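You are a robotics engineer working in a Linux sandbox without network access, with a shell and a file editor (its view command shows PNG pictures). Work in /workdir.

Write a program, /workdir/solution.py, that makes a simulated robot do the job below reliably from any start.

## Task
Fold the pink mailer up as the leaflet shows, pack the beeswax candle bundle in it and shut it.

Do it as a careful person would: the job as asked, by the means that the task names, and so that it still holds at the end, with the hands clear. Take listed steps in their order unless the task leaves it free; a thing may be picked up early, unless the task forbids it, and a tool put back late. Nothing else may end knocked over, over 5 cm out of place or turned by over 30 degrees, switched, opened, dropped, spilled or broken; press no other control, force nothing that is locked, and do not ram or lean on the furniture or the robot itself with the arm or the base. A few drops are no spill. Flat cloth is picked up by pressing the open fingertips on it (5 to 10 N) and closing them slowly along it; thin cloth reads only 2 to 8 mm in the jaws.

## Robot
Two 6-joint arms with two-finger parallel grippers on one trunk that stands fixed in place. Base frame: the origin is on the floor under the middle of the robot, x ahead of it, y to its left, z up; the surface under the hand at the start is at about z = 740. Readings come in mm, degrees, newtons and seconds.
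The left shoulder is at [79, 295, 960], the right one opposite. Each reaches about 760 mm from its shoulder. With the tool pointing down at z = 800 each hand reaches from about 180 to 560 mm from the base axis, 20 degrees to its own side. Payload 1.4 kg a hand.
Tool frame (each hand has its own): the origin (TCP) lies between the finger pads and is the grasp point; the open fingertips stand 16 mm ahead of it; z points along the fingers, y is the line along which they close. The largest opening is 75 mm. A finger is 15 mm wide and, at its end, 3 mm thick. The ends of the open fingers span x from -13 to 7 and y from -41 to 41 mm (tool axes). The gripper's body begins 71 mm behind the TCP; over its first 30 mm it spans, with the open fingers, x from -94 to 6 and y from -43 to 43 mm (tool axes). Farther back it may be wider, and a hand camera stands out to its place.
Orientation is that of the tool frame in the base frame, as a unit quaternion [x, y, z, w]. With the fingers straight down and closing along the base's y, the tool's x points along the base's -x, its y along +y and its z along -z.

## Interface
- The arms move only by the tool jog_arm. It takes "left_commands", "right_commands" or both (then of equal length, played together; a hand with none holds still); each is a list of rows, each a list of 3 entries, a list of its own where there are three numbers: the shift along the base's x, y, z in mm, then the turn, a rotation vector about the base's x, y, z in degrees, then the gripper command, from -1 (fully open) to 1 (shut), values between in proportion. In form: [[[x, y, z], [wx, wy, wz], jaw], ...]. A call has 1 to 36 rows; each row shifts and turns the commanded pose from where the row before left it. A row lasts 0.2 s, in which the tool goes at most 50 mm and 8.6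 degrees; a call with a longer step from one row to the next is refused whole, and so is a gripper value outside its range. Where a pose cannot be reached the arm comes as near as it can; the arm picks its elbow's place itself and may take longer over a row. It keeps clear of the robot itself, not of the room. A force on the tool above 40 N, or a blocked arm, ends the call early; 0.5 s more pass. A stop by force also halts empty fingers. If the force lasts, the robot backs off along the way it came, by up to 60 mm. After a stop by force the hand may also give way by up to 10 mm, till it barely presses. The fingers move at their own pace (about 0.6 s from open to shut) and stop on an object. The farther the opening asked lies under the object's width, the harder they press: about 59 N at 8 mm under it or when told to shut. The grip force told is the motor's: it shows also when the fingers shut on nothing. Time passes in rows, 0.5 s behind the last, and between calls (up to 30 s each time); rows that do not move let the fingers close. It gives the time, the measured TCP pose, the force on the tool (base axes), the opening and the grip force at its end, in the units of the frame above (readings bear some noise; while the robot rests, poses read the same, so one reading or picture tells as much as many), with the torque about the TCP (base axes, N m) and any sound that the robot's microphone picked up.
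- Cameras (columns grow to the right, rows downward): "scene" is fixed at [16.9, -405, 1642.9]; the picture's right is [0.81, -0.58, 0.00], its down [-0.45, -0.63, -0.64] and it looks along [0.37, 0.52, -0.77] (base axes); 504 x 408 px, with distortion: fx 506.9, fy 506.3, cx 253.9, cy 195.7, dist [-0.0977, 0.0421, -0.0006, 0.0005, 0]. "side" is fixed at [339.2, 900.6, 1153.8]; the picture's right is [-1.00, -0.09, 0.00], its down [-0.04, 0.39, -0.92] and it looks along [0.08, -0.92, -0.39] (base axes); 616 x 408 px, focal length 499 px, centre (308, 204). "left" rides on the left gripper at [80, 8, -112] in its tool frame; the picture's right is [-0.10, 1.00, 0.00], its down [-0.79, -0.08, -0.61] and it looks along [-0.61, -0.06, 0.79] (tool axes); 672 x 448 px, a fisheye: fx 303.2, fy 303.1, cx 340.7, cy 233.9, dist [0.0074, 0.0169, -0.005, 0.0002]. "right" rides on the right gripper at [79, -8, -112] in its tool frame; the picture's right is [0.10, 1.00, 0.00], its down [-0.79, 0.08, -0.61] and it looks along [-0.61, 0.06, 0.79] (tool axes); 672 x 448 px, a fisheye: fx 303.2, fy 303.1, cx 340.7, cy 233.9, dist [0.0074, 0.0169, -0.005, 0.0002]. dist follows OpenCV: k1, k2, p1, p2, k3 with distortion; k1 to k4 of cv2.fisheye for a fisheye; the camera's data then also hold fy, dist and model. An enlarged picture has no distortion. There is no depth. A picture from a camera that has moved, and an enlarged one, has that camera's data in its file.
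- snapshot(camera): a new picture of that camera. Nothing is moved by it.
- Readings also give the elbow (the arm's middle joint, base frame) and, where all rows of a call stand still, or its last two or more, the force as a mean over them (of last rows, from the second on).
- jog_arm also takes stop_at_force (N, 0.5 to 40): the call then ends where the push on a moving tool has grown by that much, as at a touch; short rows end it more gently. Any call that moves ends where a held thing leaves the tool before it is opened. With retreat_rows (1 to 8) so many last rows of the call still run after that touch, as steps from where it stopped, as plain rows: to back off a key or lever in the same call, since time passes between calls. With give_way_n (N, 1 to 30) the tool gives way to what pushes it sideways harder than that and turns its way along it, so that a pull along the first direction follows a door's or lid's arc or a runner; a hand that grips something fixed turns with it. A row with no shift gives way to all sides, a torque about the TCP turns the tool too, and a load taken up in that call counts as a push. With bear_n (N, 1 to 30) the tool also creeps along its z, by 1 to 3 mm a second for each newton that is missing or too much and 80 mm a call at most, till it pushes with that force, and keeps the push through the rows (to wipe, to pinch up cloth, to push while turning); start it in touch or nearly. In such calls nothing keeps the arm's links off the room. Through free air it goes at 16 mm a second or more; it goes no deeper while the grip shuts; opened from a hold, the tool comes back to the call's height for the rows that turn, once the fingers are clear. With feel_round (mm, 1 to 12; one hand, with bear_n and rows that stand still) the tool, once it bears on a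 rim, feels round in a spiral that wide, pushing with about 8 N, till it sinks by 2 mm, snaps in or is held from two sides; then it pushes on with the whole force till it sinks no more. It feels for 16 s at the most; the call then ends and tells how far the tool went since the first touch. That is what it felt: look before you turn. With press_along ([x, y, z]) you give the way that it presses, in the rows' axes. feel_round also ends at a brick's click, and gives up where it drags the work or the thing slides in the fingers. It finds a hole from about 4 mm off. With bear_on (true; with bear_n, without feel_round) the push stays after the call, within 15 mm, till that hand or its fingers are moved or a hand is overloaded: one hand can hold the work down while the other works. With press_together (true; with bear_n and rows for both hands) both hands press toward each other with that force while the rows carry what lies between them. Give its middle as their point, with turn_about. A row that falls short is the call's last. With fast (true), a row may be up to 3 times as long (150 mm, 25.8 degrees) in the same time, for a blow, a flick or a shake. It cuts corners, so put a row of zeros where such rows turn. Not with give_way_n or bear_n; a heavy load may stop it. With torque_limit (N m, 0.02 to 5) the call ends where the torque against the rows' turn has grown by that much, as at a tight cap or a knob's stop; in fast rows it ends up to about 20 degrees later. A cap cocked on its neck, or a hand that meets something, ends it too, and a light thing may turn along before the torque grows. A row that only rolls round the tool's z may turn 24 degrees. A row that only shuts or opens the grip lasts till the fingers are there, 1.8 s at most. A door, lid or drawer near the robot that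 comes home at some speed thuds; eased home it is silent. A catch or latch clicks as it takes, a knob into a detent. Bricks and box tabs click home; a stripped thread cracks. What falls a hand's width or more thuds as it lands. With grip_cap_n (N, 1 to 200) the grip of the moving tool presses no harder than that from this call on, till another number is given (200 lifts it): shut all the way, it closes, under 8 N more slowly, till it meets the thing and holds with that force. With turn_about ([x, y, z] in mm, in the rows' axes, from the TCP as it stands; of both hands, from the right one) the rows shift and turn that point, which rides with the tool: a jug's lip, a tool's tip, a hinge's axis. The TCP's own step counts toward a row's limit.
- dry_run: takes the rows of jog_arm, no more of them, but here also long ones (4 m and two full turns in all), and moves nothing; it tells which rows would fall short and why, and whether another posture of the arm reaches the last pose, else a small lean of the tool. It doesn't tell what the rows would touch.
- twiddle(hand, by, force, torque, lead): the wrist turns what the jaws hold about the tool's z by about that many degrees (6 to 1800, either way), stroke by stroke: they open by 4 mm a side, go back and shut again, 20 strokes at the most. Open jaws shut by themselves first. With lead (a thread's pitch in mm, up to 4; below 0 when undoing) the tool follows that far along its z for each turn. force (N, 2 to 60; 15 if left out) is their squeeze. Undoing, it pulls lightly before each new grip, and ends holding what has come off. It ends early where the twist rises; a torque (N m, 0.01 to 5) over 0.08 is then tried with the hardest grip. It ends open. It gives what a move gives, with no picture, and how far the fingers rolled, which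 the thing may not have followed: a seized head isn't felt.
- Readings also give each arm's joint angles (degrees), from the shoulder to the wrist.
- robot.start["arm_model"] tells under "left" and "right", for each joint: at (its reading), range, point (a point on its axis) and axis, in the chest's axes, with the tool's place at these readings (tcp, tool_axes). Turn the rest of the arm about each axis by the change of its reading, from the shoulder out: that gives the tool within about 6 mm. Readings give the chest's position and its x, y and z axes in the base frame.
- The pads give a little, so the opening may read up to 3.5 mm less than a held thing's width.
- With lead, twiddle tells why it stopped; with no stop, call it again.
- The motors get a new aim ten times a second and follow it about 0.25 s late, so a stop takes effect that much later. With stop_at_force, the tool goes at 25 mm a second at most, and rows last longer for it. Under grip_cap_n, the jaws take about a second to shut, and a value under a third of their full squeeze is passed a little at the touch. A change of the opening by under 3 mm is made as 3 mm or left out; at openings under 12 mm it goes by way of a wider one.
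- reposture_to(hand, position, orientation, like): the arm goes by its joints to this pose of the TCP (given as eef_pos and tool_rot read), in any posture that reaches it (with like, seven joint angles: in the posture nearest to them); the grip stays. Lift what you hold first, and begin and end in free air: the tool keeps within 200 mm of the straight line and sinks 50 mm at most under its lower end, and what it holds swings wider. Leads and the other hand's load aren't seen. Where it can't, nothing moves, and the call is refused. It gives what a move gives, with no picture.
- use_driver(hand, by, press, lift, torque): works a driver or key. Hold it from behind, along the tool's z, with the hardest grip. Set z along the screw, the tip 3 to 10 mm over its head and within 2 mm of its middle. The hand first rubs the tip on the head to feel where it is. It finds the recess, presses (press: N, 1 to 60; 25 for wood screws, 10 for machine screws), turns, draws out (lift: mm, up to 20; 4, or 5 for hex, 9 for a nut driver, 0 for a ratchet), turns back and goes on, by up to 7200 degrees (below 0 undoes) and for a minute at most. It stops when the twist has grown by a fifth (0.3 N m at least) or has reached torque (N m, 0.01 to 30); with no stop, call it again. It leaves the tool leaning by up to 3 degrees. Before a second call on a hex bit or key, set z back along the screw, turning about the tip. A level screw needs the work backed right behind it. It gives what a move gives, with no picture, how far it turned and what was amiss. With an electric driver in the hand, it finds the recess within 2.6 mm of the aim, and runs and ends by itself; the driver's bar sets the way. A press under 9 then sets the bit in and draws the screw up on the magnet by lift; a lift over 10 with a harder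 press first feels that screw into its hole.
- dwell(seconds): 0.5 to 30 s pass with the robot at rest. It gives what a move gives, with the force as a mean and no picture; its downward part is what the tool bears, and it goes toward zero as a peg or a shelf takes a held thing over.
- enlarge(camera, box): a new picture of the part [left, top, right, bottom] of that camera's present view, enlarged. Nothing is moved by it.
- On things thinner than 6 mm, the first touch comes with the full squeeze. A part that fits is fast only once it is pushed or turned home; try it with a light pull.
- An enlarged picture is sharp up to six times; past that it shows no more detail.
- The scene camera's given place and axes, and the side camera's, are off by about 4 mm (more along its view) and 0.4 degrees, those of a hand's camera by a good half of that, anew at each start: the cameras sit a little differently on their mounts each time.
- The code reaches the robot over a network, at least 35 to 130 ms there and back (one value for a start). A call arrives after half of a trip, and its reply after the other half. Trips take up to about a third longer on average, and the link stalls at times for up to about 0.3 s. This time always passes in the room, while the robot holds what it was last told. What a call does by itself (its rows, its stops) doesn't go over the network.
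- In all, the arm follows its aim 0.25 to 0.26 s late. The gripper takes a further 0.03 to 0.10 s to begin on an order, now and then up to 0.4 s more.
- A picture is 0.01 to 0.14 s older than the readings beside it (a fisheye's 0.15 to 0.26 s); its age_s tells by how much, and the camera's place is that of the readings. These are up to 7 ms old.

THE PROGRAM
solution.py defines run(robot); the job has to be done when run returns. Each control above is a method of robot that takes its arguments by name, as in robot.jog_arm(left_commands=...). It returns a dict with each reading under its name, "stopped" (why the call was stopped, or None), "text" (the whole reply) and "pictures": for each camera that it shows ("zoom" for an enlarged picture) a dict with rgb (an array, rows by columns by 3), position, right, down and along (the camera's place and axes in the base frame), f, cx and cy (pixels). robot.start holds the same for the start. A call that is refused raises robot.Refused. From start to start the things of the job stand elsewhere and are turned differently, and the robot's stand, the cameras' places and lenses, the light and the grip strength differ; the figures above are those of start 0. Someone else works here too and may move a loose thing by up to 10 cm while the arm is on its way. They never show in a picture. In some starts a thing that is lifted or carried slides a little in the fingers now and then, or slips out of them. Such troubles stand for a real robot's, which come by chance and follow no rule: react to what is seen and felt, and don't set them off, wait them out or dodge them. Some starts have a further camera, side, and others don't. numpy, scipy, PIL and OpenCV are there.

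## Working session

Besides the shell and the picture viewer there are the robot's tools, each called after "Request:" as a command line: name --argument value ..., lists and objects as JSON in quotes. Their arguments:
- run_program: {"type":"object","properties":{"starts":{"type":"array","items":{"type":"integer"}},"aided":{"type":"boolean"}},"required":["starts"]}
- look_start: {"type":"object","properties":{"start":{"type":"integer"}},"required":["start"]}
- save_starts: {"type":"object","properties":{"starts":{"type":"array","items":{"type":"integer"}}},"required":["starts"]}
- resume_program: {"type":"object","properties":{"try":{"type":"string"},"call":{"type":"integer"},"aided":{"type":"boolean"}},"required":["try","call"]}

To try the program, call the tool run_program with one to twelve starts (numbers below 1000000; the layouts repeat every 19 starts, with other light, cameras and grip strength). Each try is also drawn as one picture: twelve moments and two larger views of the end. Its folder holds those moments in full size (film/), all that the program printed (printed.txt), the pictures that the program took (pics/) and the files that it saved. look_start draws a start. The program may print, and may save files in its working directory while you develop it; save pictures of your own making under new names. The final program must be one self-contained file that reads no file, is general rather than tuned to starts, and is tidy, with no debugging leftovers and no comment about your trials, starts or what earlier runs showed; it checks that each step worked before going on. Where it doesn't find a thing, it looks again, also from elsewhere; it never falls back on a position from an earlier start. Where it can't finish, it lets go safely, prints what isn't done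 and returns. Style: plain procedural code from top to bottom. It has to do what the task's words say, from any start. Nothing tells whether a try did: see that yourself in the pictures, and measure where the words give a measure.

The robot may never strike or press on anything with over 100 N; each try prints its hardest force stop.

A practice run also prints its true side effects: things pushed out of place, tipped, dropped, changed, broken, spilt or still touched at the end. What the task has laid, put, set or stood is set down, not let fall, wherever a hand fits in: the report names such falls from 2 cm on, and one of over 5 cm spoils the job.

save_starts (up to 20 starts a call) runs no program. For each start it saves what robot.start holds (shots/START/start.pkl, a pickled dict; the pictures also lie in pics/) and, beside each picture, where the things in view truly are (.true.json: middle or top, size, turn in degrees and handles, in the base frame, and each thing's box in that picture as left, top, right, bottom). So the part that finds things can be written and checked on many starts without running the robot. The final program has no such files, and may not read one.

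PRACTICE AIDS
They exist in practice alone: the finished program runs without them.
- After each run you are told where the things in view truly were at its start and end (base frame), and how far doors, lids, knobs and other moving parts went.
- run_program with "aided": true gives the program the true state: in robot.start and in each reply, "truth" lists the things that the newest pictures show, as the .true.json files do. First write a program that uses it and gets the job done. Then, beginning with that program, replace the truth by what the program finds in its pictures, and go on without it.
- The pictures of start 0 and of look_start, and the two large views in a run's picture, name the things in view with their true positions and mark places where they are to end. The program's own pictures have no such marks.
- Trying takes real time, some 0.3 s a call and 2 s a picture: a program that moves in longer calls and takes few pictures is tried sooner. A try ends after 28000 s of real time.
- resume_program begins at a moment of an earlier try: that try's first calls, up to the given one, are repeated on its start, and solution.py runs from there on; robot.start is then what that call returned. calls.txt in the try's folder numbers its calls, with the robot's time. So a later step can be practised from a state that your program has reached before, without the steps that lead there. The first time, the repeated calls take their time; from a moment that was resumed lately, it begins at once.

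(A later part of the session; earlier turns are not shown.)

```bash
cd /workdir; cmp solution.py final_099.py && echo same; wc -l solution.py src/*; diff -r src src_099 && echo srcsame
```

```text
same
  1914 solution.py
   214 src/a_model.py
   290 src/b_arm.py
   345 src/c_vision.py
   882 src/d_steps.py
   205 src/e_job.py
     8 src/head.txt
    29 src/z_run.py
  3887 total
srcsame
```

```bash
cd /workdir; cat src/d_steps.py | sed -n 1,470p
```

```text
# ---------------------------------------------------------------- small deeds

def bent(name, degrees, spread, shift=4):
    """A flap has been worked on, which may also have shifted the mailer."""
    shaken(shift, 1.5)
    expect(name, degrees, spread)


def hover(hand, aim):
    """Takes the hand to a pose over the mailer and looks, till the mailer is found to lie still."""
    for _ in range(3):
        goal = aim()
        higher = max(aimed(hand)["tip"][2] - goal["tip"][2] - 40, 0)
        above = [pose(goal["tip"] + part * higher * UP, goal["tool"], goal["gap"]) for part in (1, 0.6, 0.3)]
        move({hand: [step for step in above if within_reach(hand, [step])][:1] + [goal]}, rest=2, free=True)
        if look(hand) < 12:
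            return
    raise Trouble("the mailer does not stay in place")


def hold(hand, side, point, roll, lean, press=20, floor=0):
    """Presses the fingers on the card or the table, so that the other hand can work on the mailer."""
    aside = np.array(point) + 0.2 * np.array(lean)
    hover(hand, lambda: at(side, (*aside, 100), roll, lean))
    move({hand: [at(side, (*aside, floor + 25), roll, lean)]}, step=20)
    move({hand: [at(side, (*point, floor + 7), roll, lean)]}, step=7, free=True)
    move({hand: [at(side, (*point, floor + 2), roll, lean, push=(0, 0, -press))]}, step=3)
    print('hold', err(hand))  #D


def stroke(hand, path, press):
    """The poses that take pressed fingers along a path on the table, flat side first, or None out of reach."""
    ways = np.gradient(path, axis=0)
    ways /= np.linalg.norm(ways, axis=1)[:, None]
    rear = np.degrees(np.arctan2(*-ways.mean(0)[1::-1]))
    for heading in rear + np.array([0, 30, -30, 60, -60, 90, -90, 120, -120]):
        goals = [standing(hand, point, heading, press * (0.55 * way - UP)) for point, way in zip(path, ways)]
        above = [pose(goal["tip"] + 60 * UP, goal["tool"]) for goal in (goals[0], goals[-1])]
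        if within_reach(hand, above + goals):
            return goals
    return None


def slide(hand, goals):
    """Sets the fingers down at the first of these poses, takes them through the others and lifts them."""
    tip, tool, push = goals[0]["tip"], goals[0]["tool"], goals[0]["push"]
    move({hand: [pose(tip + 60 * UP, tool, 0), pose(tip + 25 * UP, tool)]})
    move({hand: [pose(tip + 6 * UP, tool)]}, step=7, free=True)
    move({hand: [pose(tip, tool, push=push * [0, 0, 1, 0, 0, 0])]}, step=3)
    print('z', end=' ')  #D
    for k in range(1, len(goals), 2):
        print((measured(hand)[0][2] - TABLE).round(1), end=' ')  #D
        move({hand: goals[k:k + 2]}, step=10)
    print((measured(hand)[0][2] - TABLE).round(1), err(hand))  #D
    move({hand: [raised(hand, 1), raised(hand, 60)]})


def drag_blank(shift):
    """Draws the flat blank over the table, pressing on its middle line."""
    spots = from_box([(0, v, 2) for v in (0, 30, 80, 130, 170)])
    for part in (1, 0.6, 0.3):
        for spot in spots[np.argsort(abs(spots[:, 0] + shift[0] / 2 - 350))]:
            hand = "left" if spot[1] + part * shift[1] / 2 > 0 else "right"
            goals = stroke(hand, np.linspace(spot, spot + part * shift, 5), 12)
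            if goals:
                slide(hand, goals)
                return hand
    raise Trouble("the blank lies out of reach")


def go_home(hand, way_out=()):
    """Follows the way out as far as the arm can and goes on to the parking place, by the joints if need be."""
    way = []
    for step in in_steps(hand, way_out, 25, 7):
        if joints_for(hand, step) is None:
            break
        way.append(step)
    rest = in_steps(hand, way + [parked(hand)], 30, 7)[len(way):]
    if any(joints_for(hand, step) is None for step in rest):
        low, high = ARM[hand]["chain"]["range"].T
        start = np.clip(joints_for(hand, way[-1]) if way else ARM[hand]["q"], low + 0.04, high - 0.04)
        rest = [pose(*fingertips(hand, q)) for q in np.linspace(start, joints_for(hand, parked(hand)), 25)]
    move({hand: way + rest})


def let_go(hand):
    """Takes the push off, draws the fingers back along their length and parks the hand."""
    ease(hand)
    clear = raised(hand, 15)
    go_home(hand, [raised(hand, 1), clear, lifted(drawn_back(clear, 60), 50)])


def is_parked(hand):
    return np.linalg.norm(aimed(hand)["tip"] - parked(hand)["tip"]) < 30


def park():
    """Takes both hands away, the one that holds the mailer down last."""
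    for hand in sorted(ARM, key=lambda name: ARM[name]["push"].any()):
        if ARM[hand]["push"].any():
            let_go(hand)
        elif not is_parked(hand):
            go_home(hand)
    S["hold"] = None


def view_from(hand, *guesses):
    """Looks at the whole mailer from high beside it."""
    move({hand: [pose((310, sign(hand) * 240, 925), yawed(-30 * sign(hand)) @ DOWN)]}, rest=2)
    look(hand, *guesses)


def bear(hand, press, push=(0, 0, 0)):
    """Changes the force with which a hand holds the mailer down."""
    move({hand: [dict(aimed(hand), push=np.r_[box_frame()[0] @ push - press * UP, 0, 0, 0])]}, rest=0)


def pinch_pose(flap, tilt, gap, z, press=0, share=1.0, inset=17, inward=0):
    out = flap["out"]
    point = (*(flap["crease"] - inset * out), z)
    return at(1, point, flap["roll"], -tilt * out, gap, -out, (*-inward * out, -press), share)


def pinch_rise(hand, flap):
    """The tilts through which the hand can take a pinched flap up, each with the poses to hold and to leave it."""
    wide, rise = flap["length"] + 23, []
    for tilt in range(0, 52, 3):
        held = pinch_pose(flap, tilt, flap["length"] + 17 * cos(tilt), 1, PRESS - tilt / 10, inward=5)
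        leaving = [pinch_pose(flap, tilt, wide - 5, 1, 8, 1, 12), pinch_pose(flap, tilt - 5, wide, 1, 3, 1, 12),
                   pinch_pose(flap, tilt - 5, wide, 4, inset=12), pinch_pose(flap, tilt / 2, wide, 70, inset=4)]
        if not within_reach(hand, [held, *leaving]):
            break
        rise.append((held, leaving))
    return rise


def pinch_up(hand, flap):
    """Raises a flap some way: one finger stands on the card behind the crease, the other takes the edge up.

    It goes in short steps, since the jaws need time to follow the edge.
    """
    wide = flap["length"] + 23
    hover(hand, lambda: pinch_pose(flap, 0, wide, 70))
    start, rise = max(angle(flap["name"]), 0), pinch_rise(hand, flap)
    span = flap["length"] * cos(start) - start / 15
    if len(rise) < 8:
        raise Trouble(f"the {flap['name']} is out of reach")
    move({hand: [pinch_pose(flap, -2, wide, 25)]})
    move({hand: [pinch_pose(flap, -2, wide, 7)]}, step=7, free=True)
    move({hand: [pinch_pose(flap, -2, wide, 3), pinch_pose(flap, -2, wide, 1, 10, 0.5)]}, step=3)
    pressed = pinch_pose(flap, -2, span + 17, 1, PRESS, 0.72, inward=4)
    move({hand: [pinch_pose(flap, -2, span + 17, 1, 10, 0.5), pressed]})
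    move({hand: [dict(pressed, gap=span + 10)]}, rest=0, grip_cap_n=15)
    print(f"w{opening(hand)-span:.1f},g{S['reading'][hand+'_finger_force']:.0f}", end=' ')  #D
    bent(flap["name"], start + 25, 15)
    for held, leaving in rise[:max(len(rise) - int(start / 4), 8)]:
        move({hand: [dict(held, gap=span - 14)]}, rest=0)
        print(f"{tru(flap['name']):.0f}g{S['reading'][hand+'_finger_force']:.0f}", end=' ')  #D
        if S["reading"][hand + "_finger_force"] < 2:
            break
    wait(2)
    print(f"a{tru(flap['name']):.0f}", err(hand))  #D
    move({hand: leaving[:2]}, rest=2, grip_cap_n=200)
    move({hand: leaving[2:]}, rest=2)
    if MOCK(): value(flap["name"])[:] = 31  #D
    look(hand)
    show('pinched')  #D


def over_bundle(centre, heading, lean, height, gap=None):
    """The right hand's pose across a bundle whose one end points along the heading."""
    return pose((*centre, TABLE + height), yawed(heading) @ turned([0, lean, 0]) @ DOWN, gap)


def easy_grip(bundle):
    """The heading and lean in which the right hand reaches a bundle best."""
    centre, yaw = bundle["centre"], bundle["yaw"]
    outward = np.degrees(np.arctan2(centre[1] + 300, centre[0] - 60))
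    heading = outward / 2 + wrap(2 * (yaw - outward / 2)) / 2
    lean = np.clip((340 - centre[0]) / 3, 0, 30) * cos(heading)
    stretch = np.clip((np.hypot(centre[0] - 60, centre[1] + 300) - 430) / 3, 0, 30)
    return heading, lean - stretch * cos(heading - outward)


def packing_grip(bundle):
    """The heading and lean in which the right hand can take a bundle into the mailer."""
    return 20 + wrap(2 * (bundle["yaw"] - 20)) / 2, -20


def way_to_bundle(bundle, grip):
    """The poses in which the right hand views a bundle, stands over it and grips it."""
    heading, lean = grip(bundle)
    back = (lean - 10) * np.array([cos(heading), sin(heading)])
    return [over_bundle(bundle["centre"] + part * back, heading, lean, height, 75)
            for part, height in ((1, 85), (0, 50), (0, 8))]


def search_bundle():
    """Looks for the bundle with the fixed camera and, till it shows whole, with the right hand from several places."""
    bundle = find_bundle(take_picture("scene"))
    for y, heading in ((-340, 0), (-200, -30), (-200, 30), (-60, 30)):
        if not (bundle and bundle["whole"]):
            move({"right": [pose((300, y, 930), yawed(heading) @ DOWN, 75)]}, rest=2, free=True)
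            bundle = find_bundle(take_picture("right")) or bundle
    if not bundle:
        raise Trouble("the bundle is not seen")
    return bundle


def grip_bundle(above, grip):
    """Brings the hand down round the bundle, shuts it and lifts it."""
    move({"right": [above]}, free=True)
    move({"right": [grip]}, step=12)
    if measured("right")[0][2] > aimed("right")["tip"][2] + 9:
        raise Trouble("a finger came down on the bundle")
    move({"right": [raised("right", 0, 0)]}, rest=6, grip_cap_n=22)
    print('bundle grip', opening("right"))  #D
    move({"right": [raised("right", 27)]}, step=15, holding=True)


def take_bundle(wanted):
    """Looks at the bundle from above, grips it across its middle and lifts it; gives the kind of grip and its lean."""
    bundle = search_bundle()
    for _ in range(4):
        grip = wanted if within_reach("right", way_to_bundle(bundle, wanted)) else easy_grip
        move({"right": way_to_bundle(bundle, grip)[:1]}, rest=2, free=True)
        last, bundle = bundle, find_bundle(take_picture("right")) or search_bundle()
        print('bundle', bundle['centre'], round(bundle['yaw']), bundle['whole'], S['true']['bundle'], grip.__name__, last['centre'])  #D
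        if bundle["whole"] and np.linalg.norm(bundle["centre"] - last["centre"]) < 20:
            break
    grip_bundle(*way_to_bundle(bundle, grip)[1:])
    return grip, grip(bundle)[1]


def holds_bundle():
    return 44 < opening("right") < 58 and S["reading"]["right_finger_force"] > 4


def put_bundle(grip):
    """Lowers the bundle to where the hand has that pose, and lets go."""
    move({"right": [lifted(grip, 24)]}, step=20, holding=True)
    steer("right", [lifted(grip, 10)], 5, 3)
    if MOCK(): S["reading"]["right_gripper_width"] = 50  #D
    if not holds_bundle():
        raise Trouble("the bundle is not in the hand")
    move({"right": [grip]}, step=6)
    print('put', err('right'))  #D
    if S.pop('sab2', 0): raise Trouble('sabotage')  #D
    if measured("right")[0][2] > grip["tip"][2] + 17:
        raise Trouble("the bundle has caught on something")
    move({"right": [dict(grip, gap=60)]}, rest=3, grip_cap_n=200)
    move({"right": [raised("right", 45)]}, step=15)
    ease("right")


def set_aside():
    put_bundle(over_bundle(S["aside"], 0, take_bundle(easy_grip)[1], 7))
    S["laid aside"] = True


def in_mailer(point, gap=None):
    return at(1, point, 180, (20, -11), gap)


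def bundle_inside():
    """Looks into the mailer with the right hand; gives the bundle's place in it, or None."""
    move({"right": [at(1, (20, -45, 170), 180, (0, -15), 75)]}, rest=2, free=True)
    shaken(5)
    picture = take_picture("right")
    follow(picture)
    bundle = find_bundle(picture)
    move({"right": [at(1, (20, -45, 170), 180, (10, -15), 66)]})
    if bundle:
        u, v, _ = to_box(np.r_[bundle["centre"], TABLE])
        print('inside', np.r_[u, v], bundle['yaw'], bundle['whole'], (np.array(S['true']['bundle'][:3]) - S['true']['box'][:3]) @ yawed(S['true']['box'][3]))  #D
        if bundle["whole"] and abs(u) < 25 and abs(v) < 35 and abs(wrap(2 * (bundle["yaw"] - value("place")[2]))) < 50:
            return u, v
    return None


def bring_bundle(lean):
    """Carries the held bundle over the walls into the mailer; should that fail, it is not let fall but laid back."""
    way = [in_mailer(point) for point in ((220, -30, 35), (190, -30, 84), (0, -30, 84), (0, 7, 84))]
    try:
        view_from("left")
        S["inside"] = None
        move({"right": way, "left": [parked("left")]}, step=20, holding=True)
        S['sab2'] = S.pop('sab1', 0) and not MOCK()  #D
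        put_bundle(in_mailer((0, 7, 11)))
    except Trouble:
        if holds_bundle():
            ease("right")
            u, _, z = to_box(aimed("right")["tip"])
            if u < 180:
                move({"right": [raised("right", 90 - z), *way[2::-1]]}, step=20, holding=True)
            put_bundle(over_bundle(S["aside"], 0, lean, 7))
        raise


def pack():
    """Lays the bundle in the mailer's middle, clear of the wings' way.

    One that is inside already is shifted, and one that lies awkwardly is first laid aside anew.
    """
    if not (S["inside"] and lies_at(S["facing"], 6)):
        face_mailer()
    inside = S["inside"] is not False and bundle_inside()
    if inside:
        move({"right": [in_mailer((inside[0], -20, 90), 66)]})
        grip_bundle(in_mailer((*inside, 53), 66), in_mailer((*inside, 11), 66))
        put_bundle(in_mailer((0, 7, 11)))
    else:
        park()
        grip, lean = take_bundle(packing_grip)
        if grip is not packing_grip:
            put_bundle(over_bundle(S["aside"], 0, lean, 7))
            return
        bring_bundle(lean)
    move({"right": [raised("right", 30), at(1, (10, -35, 120), 180, (20, -20), 60)]})
    S["inside"] = bundle_inside()


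def flap_at(name, along, roll, wide=66, depth=24):
    """The place on a flap of the flat blank where a hand works, with the roll, opening and depth of its grip."""
    panel = PANELS[name]
    out = cross(UP, panel["axis"])[:2]
    crease = panel["crease"][:2] + along * abs(panel["axis"][:2])
    length = ((panel["outline"] - crease) @ out).max()
    return dict(name=name, crease=crease, out=out, length=length, roll=roll, wide=wide, depth=depth)


def on_flap(flap, radius, degrees, gap=None, press=0):
    """Fingers in line with a flap that stands at that angle, their tips at that distance from its crease."""
    point = (*(flap["crease"] + radius * cos(degrees) * flap["out"]), CARD + radius * sin(degrees))
    return at(1, point, flap["roll"], (90 - degrees) * flap["out"], gap, push=(0, 0, -press))


def stand_up(hand, flap):
    """Shuts upright fingers on a raised flap and rises with it; gives the tips' distance from the crease."""
    length, wide, start = flap["length"], flap["wide"], angle(flap["name"])
    depth = min(length * sin(start) - 3.5, flap["depth"])

    def grip(degrees, gap, spare, z=0):
        point = flap["crease"] + (length * cos(degrees) + spare - gap / 2) * flap["out"]
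        return at(1, (*point, CARD / 2 + length * sin(degrees) - depth + z), flap["roll"], gap=gap)

    hover(hand, lambda: grip(start, wide, 12, 89 - flap["depth"]))
    move({hand: [grip(start, wide, 12, 25)]})
    move({hand: [grip(start, wide, 12)]}, step=6, free=True)
    widest = depth * cos(start) / sin(start) + 4
    way = [grip(start, gap, (gap - widest) / 5) for gap in np.linspace(wide, widest, 5)[1:]]
    for gap in np.arange(widest - 4, 13, -4):
        way.append(dict(grip(np.degrees(np.arctan2(depth, gap - 3)), gap, 0, 1), gap=gap - 3))
    move({hand: way + [on_flap(flap, length - depth, 90, 0)]}, step=5, rest=3)
    print(err(hand))  #D
    if opening(hand) < 0.8:
        raise Trouble(f"the fingers missed the {flap['name']}")
    return length - depth


def carry_poses(grip, flap, goal):
    """The poses that take a grip on a flap along as the mailer goes to a new place (x, y, yaw).

    They allow for the way that the flap pushes the mailer as it is let go.
    """
    turn = wrap(goal[2] - value("place")[2])
    end = np.array([*goal[:2], TABLE]) + yawed(turn) @ (grip["tip"] - from_box((*-10 * flap["out"], 0)))
    return [pose(grip["tip"] + part * (end - grip["tip"]), yawed(part * turn) @ grip["tool"])
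            for part in np.linspace(0, 1, 7)]


def choose_handle(station):
    """A hand and a place on a flap that serve to raise that flap and to carry the blank by it."""
    if value("place")[2] > -72:
        flaps = [flap_at("front", along, 0) for along in (25, -25, 50, -50, 72)]
    else:
        flaps = [flap_at("right wing", 167, 90), flap_at("right back ear", 76, 90)]
    choices = [(len(pinch_rise(hand, flap)), hand, flap) for flap in flaps for hand in ARM if within_reach(hand, [
        pinch_pose(flap, 0, 70, 70), pinch_pose(flap, -2, 66, 1, PRESS, 0.7), pinch_pose(flap, 0, 75, 65, inset=4),
        *carry_poses(on_flap(flap, 30, 90), flap, station)])]
    steps, *choice = max(choices, key=lambda each: each[0], default=[0])
    return choice if steps > 13 else None


def carry(hand, flap, goal):
    """Slides the mailer to a new place (x, y, yaw) by a raised flap."""
    stand_up(hand, flap)
    move({hand: carry_poses(raised(hand, 2), flap, goal)}, step=15, swivel=5)
    show('carried');print(err(hand))  #D
    now, out = aimed(hand), yawed(goal[2]) @ (*flap["out"], 0)
    move({hand: [pose(now["tip"] + 0.38 * (flap["wide"] - 24) * out, now["tool"], flap["wide"] - 10)]}, step=6, rest=2)
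    move({hand: [raised(hand, 65)]}, step=15)
    bent(flap["name"], max(angle(flap["name"]), 48), 6)
    expect("place", goal, [10, 10, 3])
    look(hand)


def pinch_across(flap):
    """Pinches up the front wall or the tuck, once the blank is back in its place should it have strayed."""
    if len(pinch_rise("left", flap)) < 14:
        fetch_blank()
        park()
    pinch_up("left", flap)


def fold_front():
    """Bends the front wall far over, so that it springs back to upright."""
    flap = flap_at("front", 25, 0)
    fold_to("front", 28, pinch_across, flap)
    radius = stand_up("left", flap)
    move({"left": [on_flap(flap, radius, a, None, (a - 80) / 14) for a in np.linspace(90, 150, 9)]}, swivel=4, rest=2)
    wait(8)
    show('overfolded', only=('front',));print(err('left'))  #D
    move({"left": [on_flap(flap, radius, a) for a in np.linspace(150, 105, 7)]}, swivel=5, rest=0)
    move({"left": [on_flap(flap, radius, 100, 50)]}, rest=2)
    move({"left": [raised("left", 65)]}, step=15, rest=2)
    bent("front", 85, 6, 6)
    for name in ("left front ear", "right front ear"):
        expect(name, -10, 5)
    look("left")


def on_tuck(radius, degrees, lean=0, force=0, gap=None):
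    """The left hand's grip on the tuck where the back wall and lid stand at that angle."""
    way, finger = np.array([0, cos(degrees), sin(degrees)]), np.array([0, -sin(lean), cos(lean)])
    return at(1, (10, 54, CARD) + 155 * way + radius * finger, 0, (0, -lean), gap, push=force * cross((1, 0, 0), way))


def swing_way(radius):
    """The poses that take the lid far over by its tuck and those that bring it back upright, or None out of reach."""
    for lean in range(24, 5, -3):
        over = [on_tuck(radius, a, lean * max(a - 60, 0) / 92, min(a / 30 - 1, 3)) for a in range(44, 153, 6)]
        back = [on_tuck(radius, a, lean * (a - 86) / 60) for a in range(140, 85, -6)]
        if within_reach("left", [*over, *back]):
            return over, back
    return None


def grip_tuck():
    """Shuts the left hand on the tuck, whether the lid lies flat or stands up; gives the tips' way from its crease."""
    if angle("back") + angle("lid") < 10:
        return stand_up("left", flap_at("tuck", 10, 0))

    def grip(spare, gap):
        lean = np.clip(90 - angle("back") - angle("lid") - angle("tuck"), -20, 45)
        return drawn_back(at(1, folded(1, "tuck", (10, 234, CARD / 2), {}), 0, (0, lean), gap), spare)

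    hover("left", lambda: grip(50, 66))
    move({"left": [grip(0, 66)]}, step=10, free=True)
    move({"left": [grip(0, 0)]}, rest=5)
    return 24


def swing_back():
    """Swings the lid over by its tuck; the other hand holds the base down, then keeps it from sliding."""
    park()
    if angle("back") + angle("lid") < 10:
        fold_to("tuck", 26, pinch_across, flap_at("tuck", 10, 0))
    if not (swing_way(28) and within_reach("right", [at(1, (15, -58, 0), 0, (0, -58), push=(0, 0, -9))])):
        fetch_blank()
        park()
    hold("right", 1, (25, 28), 0, (0, -25), 15)
    start, radius = int(np.clip(angle("back"), 0, 72)), grip_tuck()
    move({"left": [on_tuck(radius, a, 0, min(a / 6, 2)) for a in range(start, 85, 6)]}, step=18, rest=0)
    move({"left": [on_tuck(radius, a) for a in range(78, 40, -6)]}, step=18)
    show('lid')  #D
    let_go("right")
    for name, degrees in (("back", 38), ("lid", 3), ("tuck", 48)):
        expect(name, degrees, 5)
    hold("right", 1, (15, -58), 0, (0, -58), 8)
```

```bash
cd /workdir; cat src/e_job.py src/z_run.py
```

```text
# ---------------------------------------------------------------- the job

def release():
    """Both hands let go of what they touch and park, the one that holds the mailer down last."""
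    for hand in sorted(ARM, key=lambda name: ARM[name]["push"].any()):
        for _ in range(3):
            try:
                if not is_parked(hand):
                    ARM[hand]["gap"] = min(opening(hand) + 25, 75) if opening(hand) > 0.8 else 0
                    move({hand: [raised(hand, 0)]}, rest=3, grip_cap_n=200)
                    let_go(hand)
                break
            except Trouble as trouble:
                print(f"letting go: {trouble}")
    S["hold"] = None


def recover(*guesses):
    """After a failed deed both hands let go and look; each guess is a state in which some folds may be."""
    release()
    shaken(8, 2)
    for hand in ARM:
        try:
            view_from(hand, {}, *guesses)
        except Trouble as trouble:
            print(trouble)
            shaken(30, 6)
    release()


def ensure(what, done, deed, *args, guesses=()):
    """Repeats a deed, each time from how things are then seen to be, till it is done."""
    tries = mishaps = 0
    while not done(tries):
        tries += 1
        if tries > 9 or mishaps > 2:
            raise Trouble(what + " did not work")
        try:
            deed(*args)
        except Trouble as trouble:
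            print(f"{what}: {trouble}")
            show('trouble')  #D
            mishaps += 1
            recover(*guesses)


def fold_to(name, least, deed, *args):
    """Repeats a deed till a fold stands at that angle or, after several tries, at a little less."""
    ensure("folding the " + name, lambda tries: angle(name) >= least - max(tries - 1, 0), deed, *args,
           guesses=[{name: degrees} for degrees in (5, 30, 55, 82)])


def square_up(side, wall, least):
    """Pushes a wall upright unless it is seen at that angle or, once pushed, at a little less."""
    ensure("squaring the " + wall, lambda tries: angle(wall) >= least - 4 * tries, square_wall, side, wall)


def stage(step, *args):
    """Does a step of the job, beginning it anew from how things are should it fail."""
    for _ in range(2):
        try:
            return step(*args)
        except Trouble as trouble:
            print(trouble)
            recover()
    return step(*args)


def find_mailer():
    """Finds the blank and the table's near edge, which sets the two places where the mailer is worked on."""
    move({hand: [parked(hand)] for hand in ARM}, rest=2)
    settled("place", (350, 120, 0), (300, 300, 100))
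    scene = take_picture("scene")
    found = see(scene, shifts=[0])
    for hand, y, heading in (("left", 300, -30), ("right", -200, 30), ("left", 120, -30), ("left", 200, 20)):
        if not found:
            move({hand: [pose((300, y, 930), yawed(heading) @ DOWN, 75)]}, rest=2)
            found = see(take_picture(hand), shifts=[0])
            park()
    points, _, table = top_view(scene, 0)
    if not (found and table.any()):
        raise Trouble("the flat mailer is not seen on the table")
    edge = points[table][:, 0].min()
    S.update(across=(max(edge + 25, 310), 100, -1), facing=(max(edge + 75, 376), 0, -90))
    print(edge, EDGE.get(layout()))  #D


def calibrate():
    """Each hand views the blank from several sides, which tells the errors of its camera and joints."""
    for hand in ARM:
        k = sign(hand)
        for shift, roll, lean in (((-10, 30, 130), -25, (-10, 0)), ((0, 60, 100), -95, (0, 25)),
                                  ((-20, 0, 110), -55, (-15, -10)), ((0, 80, 140), 5, (-10, 20))):
            x, y, z = box_frame()[1] + np.array(shift) * [1, k, 1]
            tool = turned(cross(UP, (lean[0], k * lean[1], 0))) @ yawed(k * roll) @ DOWN
            views = [pose((np.clip(x, 330, 390), k * (max(k * y, -40) + nearer), z), tool, 75)
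                     for nearer in (0, 40, 80, 120)]
            for view in [view for view in views if within_reach(hand, [view])][:1]:
                move({hand: [view]}, rest=2, free=True)
                picture = take_picture(hand)
                see_fingertips(picture)
                follow(picture)
        move({hand: [parked(hand)]})


def clear_bundle():
    """Lays the bundle aside, out of the way of the blank."""
    S["aside"] = np.array([S["facing"][0] + 14, -350])
    ensure("laying the bundle aside", lambda _: "laid aside" in S, set_aside)
    park()


def lies_at(station, tries=0):
    """Whether the mailer lies at a place; after several tries to bring it there, a little less will do."""
    off, slack = value("place") - station, max(tries - 1, 0)
    return np.linalg.norm(off[:2]) < 22 + 3 * slack and abs(wrap(off[2])) < 8 + slack


def fetch_blank():
    """Slides the blank on by a raised flap or, where none is in reach, draws it nearer."""
    park()
    choice = choose_handle(S["across"])
    if not choice:
        handle, spot = ((0, -54, 0), (300, 80, TABLE)) if value("place")[2] > -72 else ((85, 167, 0), (375, 60, TABLE))
        shift = spot - from_box(handle)
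        shift *= min(1, 75 / np.linalg.norm(shift))
        hand = drag_blank(shift)
        expect("place", value("place") + [*0.9 * shift[:2], 0], [10, 10, 4])
        look(hand)
        return
    hand, flap = choice
    ignore(flap['name'])  #D
    fold_to(flap["name"], 28, pinch_up, hand, flap)
    carry(hand, flap, S["across"])
    if flap["name"] != "front":
        ensure("flattening the " + flap["name"], lambda _: angle(flap["name"]) < 28, flatten, hand, flap)


def bring_blank():
    ensure("fetching the blank", lambda tries: lies_at(S["across"], tries - 2), fetch_blank)
    park()


def raise_front():
    ignore('front')  #D
    fold_to("front", 83, fold_front)


def raise_back():
    ignore('tuck')  #D
    fold_to("back", 74, swing_back)


def turn_mailer():
    ignore('front')  #D
    move({"left": [at(1, (10, 130, 235), 0, (-5, 15)), at(1, (10, 20, 232), 0, (-5, 10))]})
    ensure("turning the mailer", lambda tries: lies_at(S["facing"], tries),
           carry, "left", flap_at("front", 25, 0), S["facing"])


def fold_ears():
    ignore('back ear', 'front ear')  #D
    for side in (-1, 1):
        for wall in ("back", "front"):
            fold_to(named(side, wall + " ear"), 72, fold_ear, side, wall)
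            square_up(side, wall, 76)


def close_side(side):
    """Rolls a side wall over its ears and presses it home."""
    ignore('outer', 'top', 'inner')  #D
    if angle(named(side, "top")) + angle(named(side, "inner")) < 85:
        for wall in ("front", "back"):
            square_up(side, wall, 85)
        fold_to(named(side, "outer"), 24, lift_side, side)
    roll_side(side)
    click_side(side)


def lock_side(side):
    BELIEF["locked"] -= set(side_folds(side, 0, 0, 0))
    ensure(f"locking the {worker(side)} wall", lambda _: S["clicks"] >= 2, close_side, side, guesses=side_states(side))
    locked(side)
    S["clicks"] = 0


def fold_lid_flaps():
    for side in (-1, 1):
        fold_to(named(side, "wing"), 82, fold_wing, side)
    fold_to("tuck", 36, fold_tuck)


def is_packed(tries):
    """The bundle has to leave room for the wings at its ends; one that lies at a wall cannot be gripped anew."""
    return S["inside"] and (abs(S["inside"][0]) < 6 + tries or abs(S["inside"][1]) > 21)


def pack_bundle():
    ensure("packing the bundle", is_packed, pack)


def close_mailer():
    ignore('lid', 'tuck')  #D
    ensure("shutting the lid", lambda _: S["shut"], shut_lid, guesses=lid_states())
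    go_home("right", [raised("right", 20)])


def run(robot):
    S.clear()
    S.update(robot=robot, reading=robot.start, hold=None, inside=False, shut=False)
    start_belief()
    start_arms()
    steps = [("finding the mailer", find_mailer),
             ("viewing the blank with both hands", calibrate),
             ("laying the bundle aside", clear_bundle),
             ("bringing the blank within reach", bring_blank),
             ("viewing the blank in its new place", calibrate),
             ("raising the front wall", raise_front),
             ("raising the back wall", raise_back),
             ("turning the mailer", turn_mailer),
             ("folding the ears in", fold_ears),
             ("locking the right wall", lock_side, 1),
             ("locking the left wall", lock_side, -1),
             ("folding the lid's wings and tuck", fold_lid_flaps),
             ("packing the bundle", pack_bundle),
             ("shutting the lid", close_mailer)]
    for k, (_, step, *args) in enumerate(steps):
        try:
            stage(step, *args)
        except (Trouble, robot.Refused) as trouble:
            release()
            print(f"Gave up: {trouble}. Not done: {'; '.join(what for what, *_ in steps[k:])}.")
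            return
    print("The mailer is folded, packed and shut.")
```

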